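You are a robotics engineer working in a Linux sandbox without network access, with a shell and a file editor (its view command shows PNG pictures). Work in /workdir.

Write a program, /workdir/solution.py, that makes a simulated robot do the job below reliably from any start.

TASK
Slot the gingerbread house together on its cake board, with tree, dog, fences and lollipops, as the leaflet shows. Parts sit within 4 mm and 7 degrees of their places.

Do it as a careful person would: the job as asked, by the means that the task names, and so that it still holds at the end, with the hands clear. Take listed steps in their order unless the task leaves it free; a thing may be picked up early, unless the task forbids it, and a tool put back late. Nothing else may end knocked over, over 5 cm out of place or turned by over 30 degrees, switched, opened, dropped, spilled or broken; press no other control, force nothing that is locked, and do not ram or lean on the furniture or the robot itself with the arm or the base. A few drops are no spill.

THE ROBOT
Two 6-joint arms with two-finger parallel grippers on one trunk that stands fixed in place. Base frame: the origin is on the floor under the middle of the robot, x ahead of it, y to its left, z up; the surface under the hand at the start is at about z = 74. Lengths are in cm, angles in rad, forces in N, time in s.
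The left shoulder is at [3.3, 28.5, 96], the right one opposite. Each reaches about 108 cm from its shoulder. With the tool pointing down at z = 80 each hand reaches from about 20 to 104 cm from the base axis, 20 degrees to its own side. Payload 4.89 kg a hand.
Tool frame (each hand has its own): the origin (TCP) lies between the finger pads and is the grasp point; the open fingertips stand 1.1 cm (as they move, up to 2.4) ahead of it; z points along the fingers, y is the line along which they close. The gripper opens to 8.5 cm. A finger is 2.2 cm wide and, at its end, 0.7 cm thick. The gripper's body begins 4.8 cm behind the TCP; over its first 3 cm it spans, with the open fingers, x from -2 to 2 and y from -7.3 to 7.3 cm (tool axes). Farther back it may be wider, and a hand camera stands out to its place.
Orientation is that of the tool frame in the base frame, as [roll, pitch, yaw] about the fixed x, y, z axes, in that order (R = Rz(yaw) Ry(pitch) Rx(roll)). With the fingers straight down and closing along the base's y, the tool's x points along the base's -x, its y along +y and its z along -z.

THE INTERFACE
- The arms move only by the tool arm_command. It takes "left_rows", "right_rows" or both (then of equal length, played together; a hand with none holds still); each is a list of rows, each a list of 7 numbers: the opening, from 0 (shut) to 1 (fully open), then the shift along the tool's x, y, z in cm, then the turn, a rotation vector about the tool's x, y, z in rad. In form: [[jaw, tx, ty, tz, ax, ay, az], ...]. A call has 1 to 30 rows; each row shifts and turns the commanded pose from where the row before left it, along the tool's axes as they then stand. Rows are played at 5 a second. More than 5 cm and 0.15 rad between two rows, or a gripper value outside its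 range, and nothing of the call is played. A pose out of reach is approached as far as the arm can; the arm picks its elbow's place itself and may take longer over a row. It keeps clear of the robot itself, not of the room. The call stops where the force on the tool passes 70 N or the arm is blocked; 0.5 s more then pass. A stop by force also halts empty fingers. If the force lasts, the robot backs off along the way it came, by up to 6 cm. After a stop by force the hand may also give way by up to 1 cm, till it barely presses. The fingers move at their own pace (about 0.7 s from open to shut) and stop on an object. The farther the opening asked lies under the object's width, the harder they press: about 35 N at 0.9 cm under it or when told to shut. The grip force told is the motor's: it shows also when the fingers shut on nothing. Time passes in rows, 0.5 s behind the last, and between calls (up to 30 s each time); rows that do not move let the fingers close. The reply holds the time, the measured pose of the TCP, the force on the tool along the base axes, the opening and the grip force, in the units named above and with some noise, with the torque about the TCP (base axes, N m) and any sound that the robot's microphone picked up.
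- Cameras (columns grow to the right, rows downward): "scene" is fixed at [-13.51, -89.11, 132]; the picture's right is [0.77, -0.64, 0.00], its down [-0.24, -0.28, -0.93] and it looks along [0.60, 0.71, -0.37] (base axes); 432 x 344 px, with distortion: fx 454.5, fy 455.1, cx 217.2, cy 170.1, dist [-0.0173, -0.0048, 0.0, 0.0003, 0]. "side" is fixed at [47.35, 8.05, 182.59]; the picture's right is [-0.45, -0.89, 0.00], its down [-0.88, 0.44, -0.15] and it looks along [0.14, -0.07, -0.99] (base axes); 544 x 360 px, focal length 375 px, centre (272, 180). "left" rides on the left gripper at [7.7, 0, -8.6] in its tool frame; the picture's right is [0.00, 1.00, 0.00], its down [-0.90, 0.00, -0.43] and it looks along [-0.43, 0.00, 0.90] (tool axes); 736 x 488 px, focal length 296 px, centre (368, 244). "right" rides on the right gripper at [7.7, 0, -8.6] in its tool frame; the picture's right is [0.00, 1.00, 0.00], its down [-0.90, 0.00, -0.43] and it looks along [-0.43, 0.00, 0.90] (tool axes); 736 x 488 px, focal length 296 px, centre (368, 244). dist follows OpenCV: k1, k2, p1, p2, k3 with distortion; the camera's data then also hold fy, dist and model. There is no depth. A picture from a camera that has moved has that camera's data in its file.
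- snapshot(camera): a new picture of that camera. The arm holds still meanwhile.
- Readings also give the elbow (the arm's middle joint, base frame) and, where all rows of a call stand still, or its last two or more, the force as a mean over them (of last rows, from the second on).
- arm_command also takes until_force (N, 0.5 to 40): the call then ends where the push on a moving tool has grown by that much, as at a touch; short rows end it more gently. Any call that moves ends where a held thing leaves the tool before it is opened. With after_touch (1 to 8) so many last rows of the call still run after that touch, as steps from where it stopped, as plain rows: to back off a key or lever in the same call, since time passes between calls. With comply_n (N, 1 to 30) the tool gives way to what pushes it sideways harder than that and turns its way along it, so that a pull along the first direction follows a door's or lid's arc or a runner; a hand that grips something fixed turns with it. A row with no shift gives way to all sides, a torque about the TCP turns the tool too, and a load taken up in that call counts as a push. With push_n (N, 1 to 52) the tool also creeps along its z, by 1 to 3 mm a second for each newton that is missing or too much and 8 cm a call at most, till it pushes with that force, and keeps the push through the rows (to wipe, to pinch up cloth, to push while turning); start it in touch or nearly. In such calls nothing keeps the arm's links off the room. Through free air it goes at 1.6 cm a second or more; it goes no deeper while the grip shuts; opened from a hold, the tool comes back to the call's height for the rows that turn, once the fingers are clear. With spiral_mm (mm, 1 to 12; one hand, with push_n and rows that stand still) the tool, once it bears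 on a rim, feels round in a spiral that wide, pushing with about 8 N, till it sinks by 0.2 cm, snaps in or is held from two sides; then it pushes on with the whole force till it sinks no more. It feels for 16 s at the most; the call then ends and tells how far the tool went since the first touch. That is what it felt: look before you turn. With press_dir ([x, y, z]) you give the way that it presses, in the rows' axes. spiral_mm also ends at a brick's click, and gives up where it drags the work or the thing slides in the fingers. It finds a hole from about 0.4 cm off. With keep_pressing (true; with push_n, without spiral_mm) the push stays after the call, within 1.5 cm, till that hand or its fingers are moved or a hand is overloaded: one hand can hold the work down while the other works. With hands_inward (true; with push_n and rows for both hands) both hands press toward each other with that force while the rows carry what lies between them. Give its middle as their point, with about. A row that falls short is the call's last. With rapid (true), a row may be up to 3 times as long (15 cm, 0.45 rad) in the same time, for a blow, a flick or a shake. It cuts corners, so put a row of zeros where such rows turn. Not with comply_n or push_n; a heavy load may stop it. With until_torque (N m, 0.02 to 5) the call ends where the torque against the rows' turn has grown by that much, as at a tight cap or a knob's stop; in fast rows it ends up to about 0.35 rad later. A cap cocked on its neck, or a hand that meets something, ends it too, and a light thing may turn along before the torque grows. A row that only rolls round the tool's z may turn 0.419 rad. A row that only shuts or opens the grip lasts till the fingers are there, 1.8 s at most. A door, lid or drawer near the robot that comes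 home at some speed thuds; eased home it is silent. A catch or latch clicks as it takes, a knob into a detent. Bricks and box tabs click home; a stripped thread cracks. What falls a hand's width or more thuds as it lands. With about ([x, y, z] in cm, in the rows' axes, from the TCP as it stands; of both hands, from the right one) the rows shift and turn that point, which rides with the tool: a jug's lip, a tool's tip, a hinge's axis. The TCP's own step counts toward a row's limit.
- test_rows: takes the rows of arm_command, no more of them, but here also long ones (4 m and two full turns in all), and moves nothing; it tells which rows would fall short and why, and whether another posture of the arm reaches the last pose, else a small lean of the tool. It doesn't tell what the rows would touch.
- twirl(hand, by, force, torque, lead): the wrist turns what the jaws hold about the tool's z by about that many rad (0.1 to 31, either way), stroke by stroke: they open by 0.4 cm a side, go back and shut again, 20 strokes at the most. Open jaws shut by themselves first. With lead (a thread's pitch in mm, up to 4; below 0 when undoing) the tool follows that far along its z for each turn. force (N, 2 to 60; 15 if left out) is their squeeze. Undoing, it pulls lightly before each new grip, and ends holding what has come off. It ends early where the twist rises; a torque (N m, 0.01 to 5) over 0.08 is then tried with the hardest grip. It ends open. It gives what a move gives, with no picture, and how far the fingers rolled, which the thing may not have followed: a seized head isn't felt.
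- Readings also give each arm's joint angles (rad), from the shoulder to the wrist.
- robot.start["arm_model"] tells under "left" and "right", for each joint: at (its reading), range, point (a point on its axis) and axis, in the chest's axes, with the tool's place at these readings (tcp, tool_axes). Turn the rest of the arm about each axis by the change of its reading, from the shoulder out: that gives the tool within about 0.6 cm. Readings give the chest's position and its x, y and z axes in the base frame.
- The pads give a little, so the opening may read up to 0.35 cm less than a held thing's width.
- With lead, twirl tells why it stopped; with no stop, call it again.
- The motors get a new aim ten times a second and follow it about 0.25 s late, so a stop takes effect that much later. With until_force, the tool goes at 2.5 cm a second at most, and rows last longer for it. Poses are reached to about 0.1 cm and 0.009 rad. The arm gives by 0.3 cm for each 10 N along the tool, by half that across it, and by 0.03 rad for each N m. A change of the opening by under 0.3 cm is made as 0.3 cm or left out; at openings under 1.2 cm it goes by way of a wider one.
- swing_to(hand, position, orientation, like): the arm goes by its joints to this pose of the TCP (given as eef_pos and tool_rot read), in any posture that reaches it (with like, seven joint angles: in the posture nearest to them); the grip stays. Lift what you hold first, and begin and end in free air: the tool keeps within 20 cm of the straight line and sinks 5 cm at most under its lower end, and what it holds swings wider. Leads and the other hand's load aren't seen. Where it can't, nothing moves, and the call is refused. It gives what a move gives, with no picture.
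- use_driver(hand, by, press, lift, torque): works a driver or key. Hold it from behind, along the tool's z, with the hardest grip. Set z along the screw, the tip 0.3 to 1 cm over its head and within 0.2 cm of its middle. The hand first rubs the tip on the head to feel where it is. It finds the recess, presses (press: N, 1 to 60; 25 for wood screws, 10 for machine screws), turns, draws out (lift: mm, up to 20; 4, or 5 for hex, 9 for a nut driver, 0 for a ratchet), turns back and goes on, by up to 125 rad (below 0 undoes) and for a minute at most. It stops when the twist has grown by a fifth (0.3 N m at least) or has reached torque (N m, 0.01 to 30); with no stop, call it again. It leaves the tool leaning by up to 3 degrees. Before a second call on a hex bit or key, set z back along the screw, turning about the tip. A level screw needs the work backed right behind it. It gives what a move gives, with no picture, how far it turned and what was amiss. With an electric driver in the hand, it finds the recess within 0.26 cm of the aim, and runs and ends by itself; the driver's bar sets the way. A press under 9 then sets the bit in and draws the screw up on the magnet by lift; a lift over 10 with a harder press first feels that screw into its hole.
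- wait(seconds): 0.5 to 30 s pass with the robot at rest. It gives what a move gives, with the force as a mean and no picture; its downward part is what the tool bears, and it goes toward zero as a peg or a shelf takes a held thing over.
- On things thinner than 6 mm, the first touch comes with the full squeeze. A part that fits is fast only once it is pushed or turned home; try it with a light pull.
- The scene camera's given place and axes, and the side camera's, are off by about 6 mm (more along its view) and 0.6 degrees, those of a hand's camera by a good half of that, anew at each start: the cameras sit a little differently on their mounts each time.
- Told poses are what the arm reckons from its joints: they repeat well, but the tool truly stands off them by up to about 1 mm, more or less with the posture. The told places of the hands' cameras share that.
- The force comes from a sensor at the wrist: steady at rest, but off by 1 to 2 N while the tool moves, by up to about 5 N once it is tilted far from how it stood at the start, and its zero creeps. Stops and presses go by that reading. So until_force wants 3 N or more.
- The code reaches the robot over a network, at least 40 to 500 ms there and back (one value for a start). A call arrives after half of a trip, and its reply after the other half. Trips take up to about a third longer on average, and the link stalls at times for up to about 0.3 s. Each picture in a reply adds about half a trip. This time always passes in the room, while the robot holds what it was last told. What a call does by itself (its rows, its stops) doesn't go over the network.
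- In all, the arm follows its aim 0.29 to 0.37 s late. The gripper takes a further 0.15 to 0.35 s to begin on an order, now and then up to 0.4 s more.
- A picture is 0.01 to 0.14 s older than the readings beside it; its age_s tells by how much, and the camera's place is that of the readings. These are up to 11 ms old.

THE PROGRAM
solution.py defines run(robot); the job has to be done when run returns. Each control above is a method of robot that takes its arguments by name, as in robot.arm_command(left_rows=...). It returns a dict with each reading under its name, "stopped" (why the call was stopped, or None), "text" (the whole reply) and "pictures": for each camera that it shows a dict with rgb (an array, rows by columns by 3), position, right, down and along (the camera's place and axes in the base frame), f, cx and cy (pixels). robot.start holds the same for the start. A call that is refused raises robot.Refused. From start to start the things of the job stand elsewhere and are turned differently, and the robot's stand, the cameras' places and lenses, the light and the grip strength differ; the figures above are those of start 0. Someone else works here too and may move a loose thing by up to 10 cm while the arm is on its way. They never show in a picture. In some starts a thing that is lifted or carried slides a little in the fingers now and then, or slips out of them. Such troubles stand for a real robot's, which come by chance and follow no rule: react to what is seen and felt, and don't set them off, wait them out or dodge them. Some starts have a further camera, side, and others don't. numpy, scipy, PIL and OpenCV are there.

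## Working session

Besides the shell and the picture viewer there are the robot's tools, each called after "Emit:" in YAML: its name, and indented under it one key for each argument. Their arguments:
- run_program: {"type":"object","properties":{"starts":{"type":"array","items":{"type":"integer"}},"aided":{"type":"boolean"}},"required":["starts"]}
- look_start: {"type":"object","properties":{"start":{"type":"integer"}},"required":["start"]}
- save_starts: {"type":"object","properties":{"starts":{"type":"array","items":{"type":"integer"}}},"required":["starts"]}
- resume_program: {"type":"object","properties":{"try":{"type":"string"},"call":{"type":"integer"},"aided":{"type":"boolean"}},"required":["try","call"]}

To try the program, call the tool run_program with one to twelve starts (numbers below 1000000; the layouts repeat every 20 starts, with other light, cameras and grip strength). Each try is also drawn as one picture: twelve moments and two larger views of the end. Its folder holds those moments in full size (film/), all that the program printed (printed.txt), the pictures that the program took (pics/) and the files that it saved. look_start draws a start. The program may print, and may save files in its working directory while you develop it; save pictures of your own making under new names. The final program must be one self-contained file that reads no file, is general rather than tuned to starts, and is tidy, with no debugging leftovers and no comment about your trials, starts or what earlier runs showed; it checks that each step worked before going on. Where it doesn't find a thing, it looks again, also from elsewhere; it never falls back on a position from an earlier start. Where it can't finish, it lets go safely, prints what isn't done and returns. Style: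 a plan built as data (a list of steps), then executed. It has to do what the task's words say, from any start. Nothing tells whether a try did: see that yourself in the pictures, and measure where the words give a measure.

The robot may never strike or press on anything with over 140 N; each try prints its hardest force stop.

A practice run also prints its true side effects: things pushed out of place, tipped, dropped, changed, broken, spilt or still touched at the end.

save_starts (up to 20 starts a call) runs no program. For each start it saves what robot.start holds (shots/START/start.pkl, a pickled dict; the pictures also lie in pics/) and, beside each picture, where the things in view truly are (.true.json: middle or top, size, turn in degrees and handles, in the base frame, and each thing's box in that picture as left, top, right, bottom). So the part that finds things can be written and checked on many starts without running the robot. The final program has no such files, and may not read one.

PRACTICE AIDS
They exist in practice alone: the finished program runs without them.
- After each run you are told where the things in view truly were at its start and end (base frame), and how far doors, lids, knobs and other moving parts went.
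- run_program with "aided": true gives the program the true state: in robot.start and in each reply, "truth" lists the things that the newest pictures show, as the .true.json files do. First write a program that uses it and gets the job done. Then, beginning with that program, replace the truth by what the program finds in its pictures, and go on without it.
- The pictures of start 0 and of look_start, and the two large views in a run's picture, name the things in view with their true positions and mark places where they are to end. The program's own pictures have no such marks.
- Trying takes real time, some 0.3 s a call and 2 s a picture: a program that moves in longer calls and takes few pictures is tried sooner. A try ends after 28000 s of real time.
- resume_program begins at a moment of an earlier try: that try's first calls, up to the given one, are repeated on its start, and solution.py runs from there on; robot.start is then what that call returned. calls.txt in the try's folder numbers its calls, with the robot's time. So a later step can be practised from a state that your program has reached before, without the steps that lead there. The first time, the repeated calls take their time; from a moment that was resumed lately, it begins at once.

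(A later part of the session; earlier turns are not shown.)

```bash
cd /workdir && cat src/g_planner.py src/e_kit.py src/i_plan.py
```

```text
# ----------------------------------------------------- choosing the grips

HAND_OVER_COST = 5.0
RELAY_COST = 2.0
LIFT = 2.5 * Z
DRAG = 3.0


@dataclass(eq=False)
class Step:
    """A part, its seat on the board, and how far from there and which way it first touches.

    A seat that serves only as a stopover names what it is in.
    """
    part: str
    seat: np.ndarray
    entry: float
    way: tuple = (0, 0, 1)
    stopover: Body = None


@dataclass(eq=False)
class Stance:
    """A hand on a part.  If the part rests at a place, `lift` takes it clear of there."""
    hand: str
    grip: Grip
    cost: float = 0.0
    place: np.ndarray = None
    lift: np.ndarray = None
    crowding: float = None
    opening: float = None

    @property
    def tool(self):
        return self.place @ self.grip.tool


def tightness(room, least):
    """What it costs to work with so little room."""
    return np.inf if room < least else 4 * max(0.6 - room, 0)


def hand_overs(chain):
    return [(a, b) for a, b in zip(chain, chain[1:]) if a.hand != b.hand and len(chain) < 4]


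class Planner:
    """Chooses the hands and grips that take a part from where it is to its seat."""

    def __init__(self, scene):
        self.scene, self.rig = scene, scene.rig
        self.failures = []

    def stances(self, grips, places, lift, hands=HANDS):
        """The stances within reach, cheapest first.  Those like one that has failed cost more."""
        options = []
        for grip, place in itertools.product(grips, places):
            tool = place @ grip.tool
            for hand in hands if tool[2, 2] < -0.3 else ():
                strain = self.rig.arms[hand].strain(tool, tool @ BACK, shift(lift) @ tool)
                if strain < np.inf:
                    strain += sum(1.5 for failed in self.failures
                                  if failed.hand == hand and is_near(failed.tool, tool, 3, 0.3))
                    options.append(Stance(hand, grip, grip.cost + strain + 3 * (1 + tool[2, 2]), place, lift))
        return sorted(options, key=lambda stance: stance.cost)

    def crowding(self, part, stance):
        """What it costs that the hand has little room at a stance, on its way there and with the part lifted."""
        if stance.place is not None and stance.crowding is None:
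            grip, tool, options = stance.grip, stance.tool, []
            for opening, cost in ((grip.opening, 0), (grip.pinch.width + 0.6, 1.0)):
                sweep = [(between(tool, tool @ BACK, share), opening) for share in (0, 0.4, 1)]
                sweep += [(shift(share * stance.lift) @ tool, grip.pinch.width) for share in (0, 0.4, 1)]
                room = 0.6
                for place, width in sweep:
                    room = min(room, self.rig.hand_room(place, gripper(width), (), [part], 0.6)) if room > 0 else room
                fits = room > 0 and clearance(gripper(opening), grip.tool, part.solid, np.eye(4), 0.3) > 0.05
                options.append((cost + tightness(room, 0.04) if fits else np.inf, opening))
                if options[0][0] < 1 or room < -0.35:
                    break
            stance.crowding, stance.opening = min(options)
            if stance.crowding < np.inf and not self.rig.has_room(stance.hand, tool):
                stance.crowding = np.inf
        return stance.crowding or 0.0

    def way_out(self, part):
        """The least lift that takes a part at rest clear of what is around it."""
        up = part.pose[:3, 2] if part.pose[2, 2] > 0.75 and part.kind is not STICK_KIND else Z
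        for height in (2.5, 4, 6, 9):
            lifted = shift(height * up) @ part.pose
            if all(clearance(part.solid, lifted, body.solid, body.pose, 0.6) > 0.5
                   for body in self.rig.bodies if body.hand is None and body is not part):
                return height * up
        return 4 * up

    def holder(self, step):
        return step.stopover or self.scene.board

    def way_in(self, step):
        return self.holder(step).pose[:3, :3] @ step.way

    def stopovers(self, part, step):
        """Seats in which a part can stand until it is taken up in another grip."""
        if part.hand is None and part.pose[2, 2] > 0.95:
            return []
        if part.kind.slight:
            return [replace(step, seat=step.seat @ turn(yaw * DEG * Z), stopover=self.scene.board) for yaw in (90, 50, -50)]
        return [Step(part.name, part.slot, RACK_DEPTH, stopover=part.rack)] if self.scene.knows(part.rack) else []

    def course(self, part, step):
        """The step, or a stopover on the way to it, and the stances for that.  A slight part is seldom handed over."""
        fallback = step, None
        for goal in [step] + self.stopovers(part, step):
            _, chain = self.chain(part, goal)
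            if chain and not (part.kind.slight and hand_overs(chain)):
                return goal, chain
            if chain and not fallback[1]:
                fallback = goal, chain
        return fallback

    def chain(self, part, step):
        """The cost and the stances of the best way from where a part is to its seat.

        Of two or three stances, the part is handed over where the hand changes.
        Of four, it is laid on the table at the second and taken up at the third.
        """
        grips = part.kind.grips
        if part.hand:
            starts, grips = [Stance(part.hand, part.grip)], [part.grip] + grips
        else:
            starts = self.stances(grips, [part.pose], self.way_out(part))
        seats = [self.holder(step).pose @ step.seat @ twist for twist in part.kind.alike]
        ends = self.stances([grip for grip in grips if grip.firm], seats, (step.entry + 1) * self.way_in(step))
        chains = [(a, b) for a in starts for b in ends if a.hand == b.hand and a.grip is b.grip]
        best = self.cheapest(part, chains, (np.inf, None))
        if best[0] > HAND_OVER_COST + min((a.cost for a in starts), default=0) + min((b.cost for b in ends), default=0):
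            ends = [b for b in ends if b.grip is not part.grip]
            if part.kind.loose:
                best = self.cheapest(part, self.relays(part, starts, ends), best)
            if best[1] is None or not part.kind.loose:
                ends = self.roomy(part, ends, 40)
                starts = self.roomy(part, starts, 3200 // max(len(ends), 1))
                best = self.cheapest(part, [(a, b) for a in starts for b in ends if a.hand != b.hand], best)
            if best[1] is None:
                middles = [grip for grip in part.kind.grips if grip.firm][::len(part.kind.grips) // 100 + 1]
                best = self.cheapest(part, [(a, Stance(other(a.hand), grip, grip.cost), b) for a in starts[:8]
                                            for b in ends[:8] if a.hand == b.hand for grip in middles], best)
        return best

    def roomy(self, part, stances, count):
        """The cheapest stances that have room, so many for each hand."""
        chosen = []
        for stance in stances:
            if sum(s.hand == stance.hand for s in chosen) < count and self.crowding(part, stance) < np.inf:
                chosen.append(stance)
        return chosen

    def cheapest(self, part, chains, best):
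        def least_cost(chain):
            return (sum(stance.cost for stance in chain) + HAND_OVER_COST * len(hand_overs(chain))
                    + RELAY_COST * (len(chain) == 4))

        for chain in sorted(chains, key=least_cost):
            cost = least_cost(chain)
            if cost >= best[0]:
                break
            for stance in chain:
                cost += self.crowding(part, stance) if cost < best[0] else 0
            for a, b in hand_overs(chain):
                cost += grips_clash(a.grip, b.grip) if cost < best[0] else 0
            if cost < best[0] and all(self.meeting(part, a, b) is not None for a, b in hand_overs(chain)):
                best = cost, chain
        return best

    def relays(self, part, starts, ends):
        """Chains that lay the part on a bare spot of the table and take it up again in another grip."""
        def few(stances, up):
            bottom = (part.solid.outline @ up).min()
            return self.roomy(part, [s for s in stances if s.grip.tool[:3, 2] @ up < -0.3 and
                                     (carry(s.grip.tool, gripper(s.grip.pinch.width).skin) @ up).min() > bottom], 10)

        def legs(stances, place):
            pairs = [(a, b) for a in stances for b in self.stances([a.grip], [place], LIFT, [a.hand])]
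            return sorted(pairs, key=lambda pair: pair[0].cost + (pair[0].crowding or 0) + pair[1].cost)[:3]

        spots, chains = self.open_spots(part, 8), []
        for up in sorted(part.kind.lying, key=lambda up: -up @ self.rig.where(part)[2, :3])[:2]:
            firsts, lasts = few(starts, up), few(ends, up)
            for (point, risk), yaw in itertools.product(spots, YAWS[::3]):
                lying = yaw @ inverse(axes(X if abs(up[1]) > 0.5 else Y, up))
                place = arranged(part.solid, lying[None], point * (1, 1, 0))[0]
                takes = legs(lasts, place)
                if takes and self.rig.hand_room(shift(LIFT) @ place, part.solid, (), [part], 1.6) > 1.5:
                    chains += [(a, replace(down, cost=down.cost + risk), taken, b)
                               for a, down in legs(firsts, place) for b, taken in takes]
        return chains

    def meeting(self, part, giver, taker):
        """A pose of the part at which one hand can take it from the other, low over bare table if it may be."""
        rig, grips = self.rig, {giver.hand: giver.grip, taker.hand: taker.grip}
        left, right = (grips[hand].tool for hand in HANDS)
        middle = axes(right[:3, 2] - left[:3, 2], -(left + right)[:3, 2], (left + right)[:3, 3] / 2)
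        options = []
        for (point, risk), height, yaw, lean in itertools.product(self.open_spots(part, 12), (10, 15, 21, 27),
                                                                  (0, 25, -25), (0, -25)):
            place = shift(point + height * Z) @ turn(yaw * DEG * Z) @ turn(lean * DEG * Y) @ inverse(middle)
            strains = [rig.arms[hand].strain(place @ grip.tool, place @ grip.tool @ BACK) for hand, grip in grips.items()]
            options.append((risk + 0.1 * height + sum(strains), place))
        for cost, place in sorted(options, key=lambda option: option[0])[:60]:
            if cost == np.inf:
                break
            postures = {hand: rig.arms[hand].posture(place @ grip.tool) for hand, grip in grips.items()}
            if rig.links_room("left", postures["left"], postures["right"])[0] > ROOM and all(
                    rig.arm_room(hand, postures[hand]) > 2
                    and rig.hand_room(place @ grip.tool, gripper(grip.opening), [(part.solid, inverse(grip.tool))],
                                      [part], ROOM + 0.5) > ROOM + 0.4 for hand, grip in grips.items()):
                return place
        return None

    def drags(self, part):
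        """Ways to draw a lying part into the open, best first: the hand, its pose on top of the part and the shift.

        A part that has come to rest on its edge is drawn across it, so that it falls flat.
        """
        rig, fingers = self.rig, gripper(0)
        heights = carry(part.pose, part.solid.outline)[:, 2]
        if np.ptp(heights) > 4 or heights.min() > TABLE + BOARD_TOP + 1:
            return

        def room(way):
            return min(clearance(part.solid, shift(way + 0.3 * Z) @ part.pose, body.solid, body.pose)
                       for body in rig.bodies if body.hand is None and body is not part)

        ways = [DRAG * heading(angle) for angle in range(0, 360, 20)]
        ways = [way for way in ways if room(way / 3) > min(room(0 * way), 1) - 0.1 and self.scene.inland(part.middle + way) > 5]
        ways.sort(key=lambda way: 0.1 * np.linalg.norm((part.middle + way)[:2] - (52, 0))
                  - room(way) - 0.3 * abs(way @ part.pose[:3, 1]))
        top = carry(part.pose, part.solid.shown[0].filling.mean(0))
        for way, (ahead, lean), yaw in itertools.product(ways[:6], ((0, 0), (0.6, 0), (0.6, 20)), YAWS[::3]):
            tool = shift(top + 8 * Z + ahead * unit(way)) @ turn(lean * DEG * unit(np.cross(Z, way))) @ yaw @ DOWN
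            tool = shift(-(carry(tool, fingertip(0) * Z) - tool[:3, 3]) * (1, 1, 0)) @ tool
            for _ in range(6):
                tool = shift(-clearance(fingers, tool, part.solid, part.pose) * Z) @ tool
            sweep = [shift(share * way - 0.2 * Z) @ tool for share in (0, 0.5, 1)] + [tool @ BACK]
            if all(rig.hand_room(place, fingers, (), [part], 0.3) > 0.12 for place in sweep):
                for hand in sorted(HANDS, key=lambda hand: rig.arms[hand].strain(*sweep)):
                    if rig.arms[hand].strain(*sweep) < 1.5 and rig.has_room(hand, tool):
                        yield hand, tool, way

    def showplace(self, part, stance):
        """A pose of the hand, leaning as at the stance, that holds a part over bare table for the other hand to see."""
        rig, options = self.rig, []
        for (point, risk), height, yaw in itertools.product(self.open_spots(part, 12), (11, 16, 22), range(-90, 91, 30)):
            tool = shift(point + height * Z) @ turn(yaw * DEG * Z) @ pose(stance.tool[:3, :3])
            cost = risk + 0.1 * height + abs(yaw) / 90 + abs(point[1]) / 20 + rig.arms[stance.hand].strain(tool)
            if cost < np.inf:
                options.append((cost, tool))
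        for _, tool in sorted(options, key=lambda option: option[0]):
            if (rig.hand_room(tool, gripper(stance.opening), rig.load(stance.hand), (), ROOM + 0.5) > ROOM + 0.4
                    and rig.has_room(stance.hand, tool)):
                return tool
        return shift(stance.lift) @ stance.tool

    def open_spots(self, part, count):
        """Points of the table, well apart, each with a measure of how near it is to other things or to the edge."""
        points = np.array([(x, y, TABLE) for x in range(36, 91, 3) for y in range(-45, 46, 3)], float)
        room = np.min([body.solid.distance(carry(inverse(body.pose), points + 0.5 * Z), 12).clip(0, 12)
                       for body in self.rig.bodies if body.hand is None and body is not part], 0)
        risks = 0.2 * (12 - room) + 0.4 * np.array([max(10 - self.scene.inland(point), 0) for point in points])
        spots = []
        for k in np.argsort(risks + 0.03 * np.linalg.norm(points[:, :2] - (52, 0), axis=1)):
            if len(spots) < count and all(np.linalg.norm(points[k] - point) > 7 for point, _ in spots):
                spots.append((points[k], risks[k]))
        return spots


@functools.lru_cache(None)
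def grips_clash(first, second):
    """What it costs to have one hand at each of two grips of a part."""
    if not -0.8 < first.tool[:3, 2] @ second.tool[:3, 2] < 0.6:
        return np.inf
    return tightness(min(clearance(gripper(first.opening), first.tool @ a, gripper(second.opening), second.tool @ b, 0.7)
                         for a, b in ((np.eye(4), np.eye(4)), (BACK, np.eye(4)), (np.eye(4), BACK))), 0.25)


# ---------------------------------------------------- the parts and grips

HALF_TURN = turn(np.pi * Z)
BACK = shift(0, 0, -4.5)


@dataclass
class Pinch:
    """A width between the pads, how far under it the fingers are ordered and the force that this should give.

    The parts are soft and keep a dent, so the fingers are never told to shut on them.
    The pads touch in a "face", along a "line" that runs with the part's y, or at a "point",
    and they squash the part to a share of its size.
    """
    width: float
    under: float
    force: float
    touch: str
    squash: float = 1.0


FACES = Pinch(THICK, 0.08, 3.6, "face")
KNOB = Pinch(2.0, 0.18, 3.4, "point", 0.96)
ROD = Pinch(1.4, 0.11, 2.2, "line", 0.98)
RIM = Pinch(3.0, 0.112, 2.0, "line", 0.99)


@dataclass(eq=False)
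class Grip:
    """A way to hold a part: the tool's pose in the part's frame.  A firm grip will do to set the part in."""
    tool: np.ndarray
    pinch: Pinch
    cost: float
    firm: bool

    @property
    def opening(self):
        return min(self.pinch.width + 1.2, FULL_OPENING)

    def play(self):
        """The doubt of the held part's pose: it can slide along the pads and turn between them."""
        frame = self.tool @ shift(0, 0, 1.3)
        if self.pinch.touch == "line":
            frame = axes(frame[:3, 1], Y, frame[:3, 3])
        rocking, rolling = {"face": (0.01, 0.01), "line": (0.015, 0.1), "point": (0.1, 0.1)}[self.pinch.touch]
        return doubt((0.4, 0.04, 0.4, rocking, 0.12, rolling), frame)


def leaning(tilts):
    """Each tilt to either side, with the hand camera on either side."""
    return itertools.product(sorted({*tilts, *np.negative(tilts)}), (np.eye(4), HALF_TURN))


def pad_grips(centre, approach, cost, tilts=(0, 12, 19, 26, 38), closing=Y, pinch=FACES):
    """Grips with the ends of the pads round this centre."""
    back = shift(0, 0, 1.05 - fingertip(pinch.width))
    return [Grip(axes(closing, approach, centre) @ turn(tilt * DEG * Y) @ back @ flip,
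                 pinch, cost + (tilt / 30) ** 2, True) for tilt, flip in leaning(tilts)]


def tip_grips(deepest, approach, closing, pinch, cost, tilts=(0, 15, 30), firm=True, easy_tilt=25):
    """Grips with the fingertips on a low thing; however they lean, they go no deeper than this point."""
    grips = []
    for tilt, flip in leaning(tilts):
        inset = 0.5 - abs(tilt) / 200
        grips.append(Grip(axes(closing, approach, deepest) @ shift(0, 0, -inset * np.sin(abs(tilt) * DEG))
                          @ turn(tilt * DEG * Y) @ shift((1.1 - inset) * np.sign(tilt), 0, -fingertip(pinch.width))
                          @ flip, pinch, cost + (tilt / easy_tilt) ** 2, firm))
    return grips


def edge_grips(x, z, angle, width, cost=0.0):
    """Grips across two edges of a plate that lies on either face."""
    closing, pinch = np.cos(angle * DEG) * X + np.sin(angle * DEG) * Z, Pinch(width, 0.1, 2.0, "line")
    return [grip for side in (1, -1)
            for grip in tip_grips((x, side * 0.22, z), side * Y, closing, pinch, 1.5 + cost, (0, 15), False)]


def plate_grips(*spots):
    """Grips from the top at the first spot (x, z), and at a cost at the others and their mirror images."""
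    (x, z), *others = spots
    return pad_grips((x, 0, z), -Z, 0) + [grip for x, z in others for side in (1, -1)
                                           for grip in pad_grips((side * x, 0, z), -Z, 0.7)]


def side_grips(x, z):
    return [grip for side in (1, -1) for grip in pad_grips((side * x, 0, z), -side * X, 2.5, (0, 25))]


def heading(angle):
    return np.cos(angle * DEG) * X + np.sin(angle * DEG) * Y


@dataclass(eq=False)
class Kind:
    """A shape of part: its grips, the turns that leave it the same and the axes that may be up when it lies.

    A loose part comes lying on the table.  `twists` are turns of it that pictures hardly tell apart.
    A slight part bears only a very light grip and shows badly against the board.
    """
    solid: Solid
    grips: list
    alike: tuple = (np.eye(4), HALF_TURN)
    lying: tuple = (Y, -Y)
    twists: tuple = (np.eye(4),)
    loose: bool = False
    slight: bool = False


GABLE_KIND = Kind(GABLE, plate_grips((0, 10.95), (2.0, 9.6)) + side_grips(5.6, 3.5)
                  + edge_grips(4.22, 11.55, -35, 1.2) + edge_grips(-4.22, 11.55, 35, 1.2))
WALL_KIND = Kind(WALL, plate_grips((0, 5.55), (0.7, 5.55), (1.8, 5.55), (3.8, 5.6)) + side_grips(4.4, 5.0)
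                 + edge_grips(0, 3.5, 90, 7.0) + edge_grips(2.1, 3.5, 90, 7.0, 0.5) + edge_grips(-2.1, 3.5, 90, 7.0, 0.5))
FORKED_KIND = Kind(FORKED_HALF, plate_grips((0, 5.45), (1.2, 4.0)) + side_grips(1.7, 2.6) + edge_grips(0, 1.2, 0, 6.4))
POINTED_KIND = Kind(POINTED_HALF, plate_grips((0, 8.2), (1.8, 4.0)) + side_grips(1.9, 2.0) + edge_grips(0, 0.4, 0, 6.4))
DOG_KIND = Kind(DOG, plate_grips((-0.3, 3.5), (1.3, 3.6)) + side_grips(1.5, 3.4) + edge_grips(0, 0.9, 0, 5.6)
                + edge_grips(0.45, 2.2, 90, 4.4, 0.5), alike=(np.eye(4),))
FENCE_KIND = Kind(FENCE, plate_grips((0, 2.95), (1.6, 3.0)) + side_grips(1.7, 2.8) + edge_grips(0, 1.4, 0, 5.6)
                  + edge_grips(0, 2.25, 90, 4.5, 0.5))
ROOF_KIND = Kind(ROOF, [grip for angle in range(0, 180, 30) for grip in tip_grips(
    (0, 0, THICK + 0.2), -Z, heading(90 + angle), KNOB, 0.8 * abs(np.cos(angle * DEG)), (0, 15, 30, 45))]
    + [grip for x, y in ((3.2, 0), (-3.2, 0), (0, 5.6), (0, -5.6))
       for grip in pad_grips((x, y, THICK / 2), -unit(np.array([x, y, 0])), 4.0, (0, 30), Z)],
    lying=(Z,), loose=True)
ROLLS = [turn(angle * DEG * Y) for angle in range(0, 360, 30)]
STICK_KIND = Kind(STICK, [grip for y in (0, 2, -2, 3.8, -3.8) for roll in ROLLS
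                          for grip in tip_grips(y * Y + 0.42 * roll[:3, 2], roll[:3, 2], roll[:3, 0], ROD, abs(y) / 4)],
                  alike=tuple(flip @ roll for flip in (np.eye(4), HALF_TURN) for roll in ROLLS),
                  lying=tuple(roll[:3, 2] for roll in ROLLS), loose=True)


def lollipop_kind(tone):
    """A lollipop is held across its head, and the hand leans so that it can set upright what it took lying.

    One that lies close against something is taken almost along its stem, with the pads set aside to miss that.
    """
    head, grips = LOLLIPOP_HEAD * Z, []
    for angle in (0, 20, -20, 40, -40):
        across, _, up = turn(angle * DEG * Y)[:3, :3].T
        grips += pad_grips(head + 0.2 * up, -up, abs(angle) / 40, (0, 20, 40), across, RIM)
        for side in (Y, -Y):
            grips += tip_grips(head + 0.37 * side, side, across, RIM, abs(angle) / 40, (0, 25, 36, 45, 54), True, 60)
    for (angle, aside), sense, side in itertools.product(((54, 0.55), (61, 0.72), (68, 0.88)), (1, -1), (Y, -Y)):
        across, _, up = turn(sense * angle * DEG * Y)[:3, :3].T
        grips += tip_grips(head + 0.37 * side + aside * up, side, across, RIM, 3 * aside, (0,), False)
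    twists = tuple(turn(angle * DEG * Z) for angle in (0, 30, -30, 90))
    return Kind(lollipop(tone), grips, twists=twists, loose=True, slight=True)


@dataclass(eq=False)
class Part(Body):
    """A part of the kit: packed in a rack or loose at first, then in a grip, at last in its seat on the board."""
    kind: Kind = None
    rack: Body = None
    slot: np.ndarray = None
    packed: bool = False
    grip: Grip = None
    step: "Step" = None

    def take(self, hand, grip):
        self.hand, self.grip, self.packed = hand, grip, False
        self.pose, self.squash = inverse(grip.tool), grip.pinch.squash

    def leave(self, place):
        self.hand, self.grip, self.pose, self.squash = None, None, place, 1.0


def new_kit():
    """The two racks and all the parts, as the kit comes packed."""
    house, garden = Body(HOUSE_RACK, None, "house rack"), Body(GARDEN_RACK, None, "garden rack")
    contents = [("door gable", GABLE_KIND, house, 0, 2.5), ("window gable", GABLE_KIND, house, 0, 7.5),
                ("wall", WALL_KIND, house, 0, -2.5), ("wall", WALL_KIND, house, 0, -7.5),
                ("forked tree half", FORKED_KIND, garden, -3.9, 4), ("pointed tree half", POINTED_KIND, garden, 3.9, 4),
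                ("dog", DOG_KIND, garden, 0, 0), ("fence", FENCE_KIND, garden, -3.9, -4),
                ("fence", FENCE_KIND, garden, 3.9, -4)]
    loose = [("roof panel", ROOF_KIND), ("roof panel", ROOF_KIND), ("red lollipop", lollipop_kind("red")),
             ("yellow lollipop", lollipop_kind("yellow")), ("peppermint stick", STICK_KIND)]
    return [garden, house], (
        [Part(kind.solid, None, name, None, kind, rack, shift(x, y, -RACK_DEPTH), True)
         for name, kind, rack, x, y in contents]
        + [Part(kind.solid, None, name, None, kind) for name, kind in loose])


# --------------------------------------------------------------- the plan

def standing(x, y, depth=SLOT_DEPTH, yaw=0):
    return shift(x, y, -depth) @ turn(yaw * DEG * Z)


def roof_step(side):
    seat = shift(HOUSE_X + side * 3.61, HOUSE_Y, 10.675 - SLOT_DEPTH) @ turn(side * PITCH * Y)
    return Step("roof panel", seat, 1.3, tuple(seat[:3, 2]))


HOUSE_Y = (FRONT_Y + BACK_Y) / 2
PLAN = [
    Step("door gable", standing(HOUSE_X, FRONT_Y), SLOT_DEPTH),
    Step("window gable", standing(HOUSE_X, BACK_Y), SLOT_DEPTH),
    Step("wall", standing(HOUSE_X + 5.6, HOUSE_Y, 0, 90), 8.3),
    Step("wall", standing(HOUSE_X - 5.6, HOUSE_Y, 0, 90), 8.3),
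    roof_step(1),
    roof_step(-1),
    Step("peppermint stick", shift(HOUSE_X, HOUSE_Y, 14.11 - SLOT_DEPTH), 0.8),
    Step("forked tree half", standing(-10.5, 5.2), SLOT_DEPTH),
    Step("pointed tree half", standing(-10.5, 5.2, 0, 90), 7.0),
    Step("dog", standing(-7.5, -2.2), SLOT_DEPTH),
    Step("fence", standing(-5.0, -8.2), SLOT_DEPTH),
    Step("fence", standing(-11.8, -8.2), SLOT_DEPTH),
    Step("red lollipop", standing(*BOARD_HOLES[0]), SLOT_DEPTH),
    Step("yellow lollipop", standing(*BOARD_HOLES[1]), SLOT_DEPTH),
]


def run(robot):
    builder = Builder(robot, PLAN)
    try:
        builder.build()
    except (Trouble, robot.Refused) as trouble:
        print(f"Stopping: {trouble}")
    builder.finish()
    undone = [step.part for step in builder.undone()]
    print("Not done: " + ", ".join(undone) if undone else "The gingerbread house is finished.")
```

```bash
cd /workdir && cat src/d_motion.py
```

```text
# ----------------------------------------------------------------- motion

HANDS = ("left", "right")
DOWN = pose(np.diag([-1.0, 1.0, -1.0]))
DETOURS = 400
ROOM = 2.2
ARM_MARGIN = 2.0


class Trouble(Exception):
    """A step didn't work out."""


def other(hand):
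    return HANDS[hand == "left"]


def from_reading(position, angles):
    roll, pitch, yaw = angles
    return shift(position) @ turn(yaw * Z) @ turn(pitch * Y) @ turn(roll * X)


class Arm:
    """The kinematics of one arm, elbow up.

    A posture is: pan, the upper arm's lean, the elbow's bend, the lean of the
    wrist's link, the tool's angle to the shoulder's axis, and the tool's roll.
    """

    def __init__(self, model, chest):
        base, shoulder, _, elbow, wrist, knuckle, flange = np.array(model["point"]) + chest
        tool_z = np.array(model["axis"][6]) * np.sign(np.array(model["axis"][6]) @ (model["tcp"] + chest - flange))
        side = unit(np.array(model["axis"][1]))
        self.base = base
        self.upper_offset, self.fore_offset, self.wrist_offset = (np.array([shoulder, elbow, knuckle]) - base) @ side
        self.upper = np.linalg.norm(np.cross(elbow - shoulder, side))
        self.fore = np.linalg.norm(np.cross(wrist - elbow, side))
        self.link = np.linalg.norm(np.cross(flange - knuckle, tool_z))
        self.hand = (model["tcp"] + chest - knuckle) @ tool_z
        self.ranges = np.array(model["range"])

    def posture(self, tool, strict=True):
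        """The posture for a tool pose; None where that is out of reach or too near a limit."""
        tool_z = tool[:3, 2]
        centre = tool[:3, 3] - self.hand * tool_z - self.base
        pan = np.arctan2(centre[1], centre[0]) - np.arcsin(np.clip(self.wrist_offset / np.hypot(*centre[:2]), -1, 1))
        out, side = np.array([np.cos(pan), np.sin(pan), 0]), np.array([-np.sin(pan), np.cos(pan), 0])
        link_axis = unit(np.cross(tool_z, side))
        radial, height = (centre - self.link * link_axis) @ out, centre[2] - self.link * link_axis[2]
        cosine = (radial ** 2 + height ** 2 - self.upper ** 2 - self.fore ** 2) / (2 * self.upper * self.fore)
        bend = np.arccos(np.clip(cosine, -1, 1))
        lean = np.arctan2(radial, height) - np.arctan2(self.fore * np.sin(bend), self.upper + self.fore * np.cos(bend))
        roll = np.arctan2(np.cross(link_axis, -tool[:3, 0]) @ tool_z, -link_axis @ tool[:3, 0])
        result = np.array([pan, lean, bend, np.arctan2(link_axis @ out, link_axis[2]), np.arccos(tool_z @ side), roll])
        return result if not strict or self.allows(result) else None

    def allows(self, posture):
        _, lean, bend, link_lean, tool_angle, roll = posture
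        wrist = lean + bend + np.pi / 2 - link_lean
        return (0.3 < bend < self.ranges[3][1] - 0.25 and -0.6 < lean < self.ranges[1][1] - 0.2
                and 0.1 < wrist < 3.4 and np.sin(tool_angle) > 0.4 and abs(roll) < self.ranges[6][1] - 0.1)

    def strain(self, *tools):
        """How awkward the worst of these tool poses is for the arm; infinite if one is out of reach."""
        postures = [self.posture(tool) for tool in tools]
        if any(posture is None for posture in postures):
            return np.inf
        return max(3 * max(0.6 - bend, 0) + 3 * max(0.75 - np.sin(tool_angle), 0) + 0.1 * abs(roll)
                   + max(abs(roll) - 2.4, 0) for _, _, bend, _, tool_angle, roll in postures)

    def detours(self, first, last, passable, tries):
        """Grows random branches from both ends of a move and yields ways that join them."""
        random, trees = np.random.default_rng(0), ([[first]], [[last]])
        for side in itertools.islice(itertools.cycle((0, 1)), tries):
            branch = trees[side][random.integers(len(trees[side]))]
            posture = branch[-1] + random.normal(size=6) * (0.12, 0.15, 0.2, 0.15, 0.15, 0.3)
            if self.allows(posture) and passable(branch[-1], posture):
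                trees[side].append(branch + [posture])
                for far in (trees[1 - side][0], trees[1 - side][-1]):
                    if passable(posture, far[-1]):
                        yield (branch + [posture] + far[::-1])[::1 - 2 * side]

    def _chain(self, posture):
        pan, lean, bend, link_lean, tool_angle, _ = posture
        out, side = np.array([np.cos(pan), np.sin(pan), 0]), np.array([-np.sin(pan), np.cos(pan), 0])
        upper, fore, link_axis = (np.sin(a) * out + np.cos(a) * Z for a in (lean, lean + bend, link_lean))
        elbow = self.base + self.upper * upper
        tool_z = np.cos(tool_angle) * side + np.sin(tool_angle) * np.cross(side, link_axis)
        return side, elbow, elbow + self.fore * fore, link_axis, tool_z

    def tool(self, posture):
        side, _, wrist, link_axis, tool_z = self._chain(posture)
        position = wrist + self.wrist_offset * side + self.link * link_axis + self.hand * tool_z
        return axes(np.cross(link_axis, tool_z), tool_z, position) @ turn(posture[5] * Z)

    def balls(self, posture):
        """Balls that cover the arm up to the gripper, as rows of centre and radius."""
        side, elbow, wrist, link_axis, tool_z = self._chain(posture)
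        knuckle = wrist + self.wrist_offset * side
        centre = knuckle + self.link * link_axis
        inward = np.sign(self.wrist_offset) * side
        rods = [(self.base + self.upper_offset * side, elbow + self.upper_offset * side, 7.0, 6),
                (elbow + self.fore_offset * side, wrist + self.fore_offset * side, 5.2, 9),
                (wrist - 2 * inward, knuckle, 4.8, 4), (knuckle - 2 * link_axis, centre, 4.8, 4),
                (centre - 2 * tool_z, centre + 9 * tool_z, 4.6, 4)]
        return np.vstack([np.c_[np.linspace(a, b, count), np.full(count, radius)] for a, b, radius, count in rods])


class Rig:
    """The robot and what it knows of the things around it."""

    def __init__(self, robot):
        self.robot = robot
        self.reading = robot.start
        chest = np.array(robot.start["chest position"])
        self.arms = {hand: Arm(robot.start["arm_model"][hand], chest) for hand in HANDS}
        self.aim = {hand: self.tool(hand) for hand in HANDS}
        self.order = {hand: min(self.opening(hand), FULL_OPENING) for hand in HANDS}
        self.nominal = {hand: inverse(self.tool(hand)) @ self._camera(robot.start["pictures"][hand]) for hand in HANDS}
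        self.mounts = {hand: Mount(self.nominal[hand]) for hand in HANDS}
        self.bodies = []
        self.floor = TABLE
        self.slipped = dict.fromkeys(HANDS, False)

    # readings

    def tool(self, hand):
        return from_reading(self.reading[f"{hand}_eef_pos"], self.reading[f"{hand}_tool_rot"])

    def opening(self, hand):
        return self.reading[f"{hand}_grip_width"]

    def force(self, hand):
        return np.array(self.reading[f"{hand}_contact_force"])

    def grip_force(self, hand):
        return self.reading[f"{hand}_grasp_force"]

    def where(self, body):
        return body.pose if body.hand is None else self.tool(body.hand) @ body.pose

    def held(self, hand):
        return [body for body in self.bodies if body.hand == hand]

    @staticmethod
    def _camera(picture):
        return axes(picture["down"], picture["along"], picture["position"])

    def view(self, hand, picture=None):
        picture = picture or self.robot.snapshot(camera=hand)["pictures"][hand]
        return self.view_from(hand, self._camera(picture) @ inverse(self.nominal[hand]), self.opening(hand), picture)

    def view_from(self, hand, tool, opening, picture=None):
        """The view from this tool pose; without a picture it serves to tell what would be in sight."""
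        tools = {other(hand): self.tool(other(hand)), hand: tool}
        openings = {other(hand): self.opening(other(hand)), hand: opening}
        openings = {name: width + 0.2 * bool(self.held(name)) for name, width in openings.items()}
        return View(hand, picture or self.robot.start["pictures"][hand], tools, openings, self.mounts[hand])

    # commands

    def play(self, hand, poses, opening=None, rest=0, **options):
        """Leads the tool through the poses.  Returns False if the robot stopped on the way."""
        if opening is not None:
            self.order[hand] = float(np.clip(opening, 0, FULL_OPENING))
        jaw, rows, last = self.order[hand] / FULL_OPENING, [], self.aim[hand]
        for target in poses:
            distance, angle = gap(last, target)
            count = int(max(distance / 4.5, angle / 0.14)) + 1
            for goal in [between(last, target, (k + 1) / count) for k in range(count)]:
                rows.append([jaw, *map(float, to_step(inverse(last) @ goal))])
                last = goal
        rows += [[jaw, 0, 0, 0, 0, 0, 0]] * rest
        for first in range(0, len(rows), 30):
            self.reading = self.robot.arm_command(**{f"{hand}_rows": rows[first:first + 30]}, **options)
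            if self.reading["stopped"]:
                self.slipped[hand] |= "left the tool" in self.reading["stopped"]
                break
        distance, angle = gap(last, self.tool(hand))
        arrived = not self.reading["stopped"] and distance < 0.6 and angle < 0.05
        self.aim[hand] = last if arrived and "push_n" not in options and "comply_n" not in options else self.tool(hand)
        return arrived

    def line(self, hand, goal, step=3.0, **options):
        """Moves the tool straight to a pose, by so many cm a row."""
        start = self.aim[hand]
        count = int(gap(start, goal)[0] / step) + 1
        return self.play(hand, [between(start, goal, (k + 1) / count) for k in range(count)], **options)

    def set_opening(self, hand, opening):
        self.slipped[hand] = False
        return self.play(hand, [], opening, rest=5)

    def full_grip(self, hand):
        """The force with which the empty fingers shut; a light grip is a share of that."""
        opening = self.order[hand]
        self.set_opening(hand, 0)
        force = self.grip_force(hand)
        self.set_opening(hand, opening)
        return force

    def home_in(self, hand, goal, way, points):
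        """Comes to a pose against `way`, again with a correction while points that ride with the tool miss their line.

        Returns the pose that has to be ordered for it.
        """
        order = goal
        for _ in range(4):
            self.line(hand, shift(0.5 * way) @ order, 1.0)
            self.line(hand, order, 0.25, rest=4)
            miss = carry(self.tool(hand), points) - carry(goal, points)
            if np.linalg.norm(np.cross(miss, way), axis=1).max() < 0.03:
                break
            order = order @ between(np.eye(4), inverse(self.tool(hand)) @ goal, 0.8)
        return self.aim[hand]

    # clearances

    def hand_room(self, tool, shape, load=(), ignore=(), within=2.0):
        """The least gap between the things at rest and a gripper of this shape at this pose, with its load."""
        movers = [(shape, tool)] + [(solid, tool @ offset) for solid, offset in load]
        room = min(within, min(carry(place, solid.skin)[:, 2].min() for solid, place in movers) - self.floor)
        for body in self.bodies:
            if body.hand is None and body not in ignore:
                for solid, place in movers:
                    room = min(room, clearance(solid, place, body.solid, body.pose, max(room, 0.01)))
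        return room

    def _balls(self, hand, posture, load):
        """Balls that cover an arm's links, and balls that cover its gripper and its load."""
        tool = self.arms[hand].tool(posture)
        fingers = np.array([[0, 0, -11, 4.6], [0, 3.5, -6, 3.2], [0, -3.5, -6, 3.2], [0, 3, -0.5, 2.8],
                            [0, -3, -0.5, 2.8], [8.4, 0, -10.2, 3.3]])
        extra = [np.r_[carry(tool @ offset, solid.middle), solid.radius] for solid, offset in load]
        return self.arms[hand].balls(posture), np.vstack([np.c_[carry(tool, fingers[:, :3]), fingers[:, 3]], *extra])

    def load(self, hand):
        return [(body.solid, body.pose) for body in self.held(hand)]

    def arm_room(self, hand, posture):
        """The least gap between the arm's links and the things at rest."""
        balls = self.arms[hand].balls(posture)[6:]
        room = (balls[:, 2] - balls[:, 3]).min() - self.floor
        for body in self.bodies:
            local = carry(inverse(body.pose), balls[:, :3])
            if body.hand is None and np.linalg.norm(local - body.solid.middle, axis=1).min() < body.solid.radius + 9:
                room = min(room, (body.solid.distance(local, 9) - balls[:, 3]).min())
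        return room

    def links_room(self, hand, posture, opposite):
        """The least gaps between the two arms: where a link is concerned, and roughly between the hands."""
        def room(a, b):
            return (np.linalg.norm(a[:, None, :3] - b[:, :3], axis=2) - a[:, 3:] - b[:, 3]).min()

        links, end = self._balls(hand, posture, self.load(hand))
        far_links, far_end = self._balls(other(hand), opposite, self.load(other(hand)))
        for balls in (links, far_links):
            balls[:15, 3] += ARM_MARGIN
        return min(room(links, far_links), room(links, far_end), room(end, far_links)), room(end, far_end)

    def arms_room(self, hand, posture, shape):
        """The least gap between this arm and the other one as it stands, with their loads."""
        name = other(hand)
        links, hands = self.links_room(hand, posture, self.arms[name].posture(self.tool(name), False))
        if hands < 3:
            tool = self.arms[hand].tool(posture)
            mine = [(shape, np.eye(4))] + self.load(hand)
            theirs = [(gripper(self.opening(name)), np.eye(4))] + self.load(name)
            hands = min(clearance(a, tool @ a_pose, b, self.tool(name) @ b_pose)
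                        for a, a_pose in mine for b, b_pose in theirs)
        return min(links, hands)

    def is_clear(self, hand, posture, shape, room=ROOM):
        return (self.arms_room(hand, posture, shape) > room and self.arm_room(hand, posture) > min(room, 1.5)
                and self.hand_room(self.arms[hand].tool(posture), shape, self.load(hand), within=max(room, 0) + 0.1) > room)

    # paths

    def escape(self, hand, tool, opening, shape, ways):
        """The nearest pose on a straight, clear line from this one where a gripper of that shape has room all round."""
        arm, slim = self.arms[hand], gripper(opening)
        inward = unit((arm.base - tool[:3, 3]) * (1, 1, 0))
        least = min(self.hand_room(tool, slim, self.load(hand)), 0.6) - 0.3
        back = -tool[:3, 2]
        for way in (*ways, *((Z, back) if self.held(hand) else (back, Z)), unit(Z + 0.5 * inward), unit(Z + 2 * inward)):
            for run in range(21):
                posture = arm.posture(shift(run * way) @ tool, run > 0)
                if posture is None or run and not self.is_clear(hand, posture, slim, least):
                    break
                if self.is_clear(hand, posture, shape):
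                    return shift(run * way) @ tool
        return None

    def _stretch(self, hand, first, last):
        arm = self.arms[hand]
        distance, _ = gap(arm.tool(first), arm.tool(last))
        change = np.abs(last - first)
        count = int(max(distance / 2.5, np.linalg.norm([change[0] + change[5], change[3], change[4]]) / 0.1)) + 1
        return [first + (last - first) * (k + 1) / count for k in range(count)]

    def route(self, hand, goal, opening, ways=(), tries=0):
        """Tool poses through free air from near the hand to near the goal, or None; so many detours may be tried."""
        arm, shape = self.arms[hand], gripper(opening, filled=not self.held(hand))
        start = self.escape(hand, self.aim[hand], self.opening(hand),
                            gripper(max(opening, self.opening(hand)), filled=not self.held(hand)), ways)
        end = None if start is None else self.escape(hand, goal, opening, shape, ways)
        if end is None:
            return None
        first, last = arm.posture(start, False), arm.posture(end, False)

        def through(stops):
            return [p for a, b in zip(stops, stops[1:]) if np.abs(a - b).max() > 1e-3 for p in self._stretch(hand, a, b)]

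        def passable(*stops):
            postures = through(stops)
            return all(arm.tool(postures[k])[0, 3] > 25 and self.is_clear(hand, postures[k], shape, ROOM - 0.2)
                       for k in sorted(range(len(postures)), key=lambda k: (k % 4, k)))

        def raised(tool, height):
            for back in (0, 4, 10, 18):
                toward = unit((arm.base - tool[:3, 3]) * (1, 1, 0))
                posture = arm.posture(shift(max(height - tool[2, 3], 0) * Z + back * toward) @ tool)
                if posture is not None:
                    return posture

        low, home = min(start[2, 3], end[2, 3]), arm.posture(self.home(hand))
        plans = [[first, last]]
        plans += [[first, raised(start, low + rise), raised(end, low + rise), last] for rise in (3, 6, 10, 15, 21, 28)]
        plans += [[first, raised(start, height), home, raised(end, height), last] for height in (low + 6, 104, 112)]
        for stops in itertools.chain(plans, arm.detours(first, last, passable, tries)):
            if all(stop is not None for stop in stops) and passable(*stops):
                return [start] + [arm.tool(posture) for posture in through(stops)[:-1]] + [end]
        return None

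    def follow(self, hand, path, goal, opening=None):
        """Goes straight to a route's first pose, sets the fingers, takes the route and goes straight on to the goal."""
        if gap(self.aim[hand], path[0])[0] > 0.1 and not self.line(hand, path[0], 1.5):
            return False
        if gap(path[-1], goal)[0] < 0.1:
            arrived = self.play(hand, path, opening, rest=4)
        else:
            arrived = self.play(hand, path, opening, rest=1) and self.line(hand, goal, 1.5, rest=4)
        self.true_up(hand)
        return arrived

    def true_up(self, hand):
        """The pose summed up from the rows drifts off the robot's own; at rest in free air it is drawn to the reading."""
        drift = to_step(inverse(self.aim[hand]) @ self.tool(hand))
        self.aim[hand] = self.aim[hand] @ from_step(drift * np.repeat([0.8, 0.2], 3))

    def home(self, hand):
        return shift(44, 40 if hand == "left" else -40, 104) @ DOWN

    def berth(self, hand):
        """Where a hand waits so that the other can reach across."""
        return shift(40, 58 if hand == "left" else -58, 106) @ DOWN

    def travel(self, hand, goal, opening=None, ways=()):
        """Takes the hand to a pose; the other arm, if it is empty, makes way where it has to.

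        Close to things it moves in straight lines, along one of the `ways` if it may be.
        """
        name, width = other(hand), opening or self.opening(hand)
        posture = self.arms[hand].posture(goal)
        if posture is None:
            raise Trouble(f"the {hand} hand can't reach where it has to go")
        free = self.held(name) or self.arms_room(hand, posture, gripper(width)) > ROOM
        path = self.route(hand, goal, width, ways) if free else None
        arrived = path and self.follow(hand, path, goal, opening)
        if not arrived and not (path and self.reading["stopped"]):
            if not self.held(name):
                self.park(name)
            path = self.route(hand, goal, width, ways, DETOURS)
            if path is None:
                raise Trouble(f"the {hand} hand finds no clear way")
            arrived = self.follow(hand, path, goal, opening)
        if not arrived:
            raise Trouble(f"the {hand} hand didn't get there: {self.reading['stopped'] or 'it fell short'}")

    def park(self, hand):
        if max(gap(self.aim[hand], self.berth(hand))) < 0.01:
            return True
        path = self.route(hand, self.berth(hand), self.opening(hand), tries=DETOURS)
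        return bool(path) and self.follow(hand, path, self.berth(hand))

    def has_room(self, hand, tool):
        """Whether the arm's links clear the things at rest and the other arm in its berth."""
        posture, name = self.arms[hand].posture(tool), other(hand)
        return self.arm_room(hand, posture) > 1 and min(
            self.links_room(hand, posture, self.arms[name].posture(self.berth(name)))) > ROOM + 1

    def make_way(self, hand, tools, opening):
        """Parks the other arm if this one would come too near it at one of the tool poses."""
        postures = [self.arms[hand].posture(tool, False) for tool in tools]
        if min(self.arms_room(hand, posture, gripper(opening)) for posture in postures) < 2 and not self.park(other(hand)):
            raise Trouble(f"the {other(hand)} arm can't make way")

    @contextlib.contextmanager
    def keeping_high(self):
        """Keeps the hands above anything that may stand on the table unseen."""
        for hand in HANDS:
            if self.tool(hand)[2, 3] < 100:
                self.park(hand)
        self.floor = TABLE + 16
        try:
            yield
        finally:
            self.floor = TABLE

    def viewpoint(self, hand, target, distance, azimuth, dip, roll=0.0):
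        """The tool pose whose camera looks at the target toward this azimuth, dipping so far under the level."""
        along = np.array([np.cos(azimuth) * np.cos(dip), np.sin(azimuth) * np.cos(dip), -np.sin(dip)])
        right = np.array([-np.sin(azimuth), np.cos(azimuth), 0])
        camera = axes(np.cross(along, right), along, target - distance * along) @ turn(roll * Z) @ turn(-0.15 * X)
        return camera @ inverse(self.nominal[hand])
```

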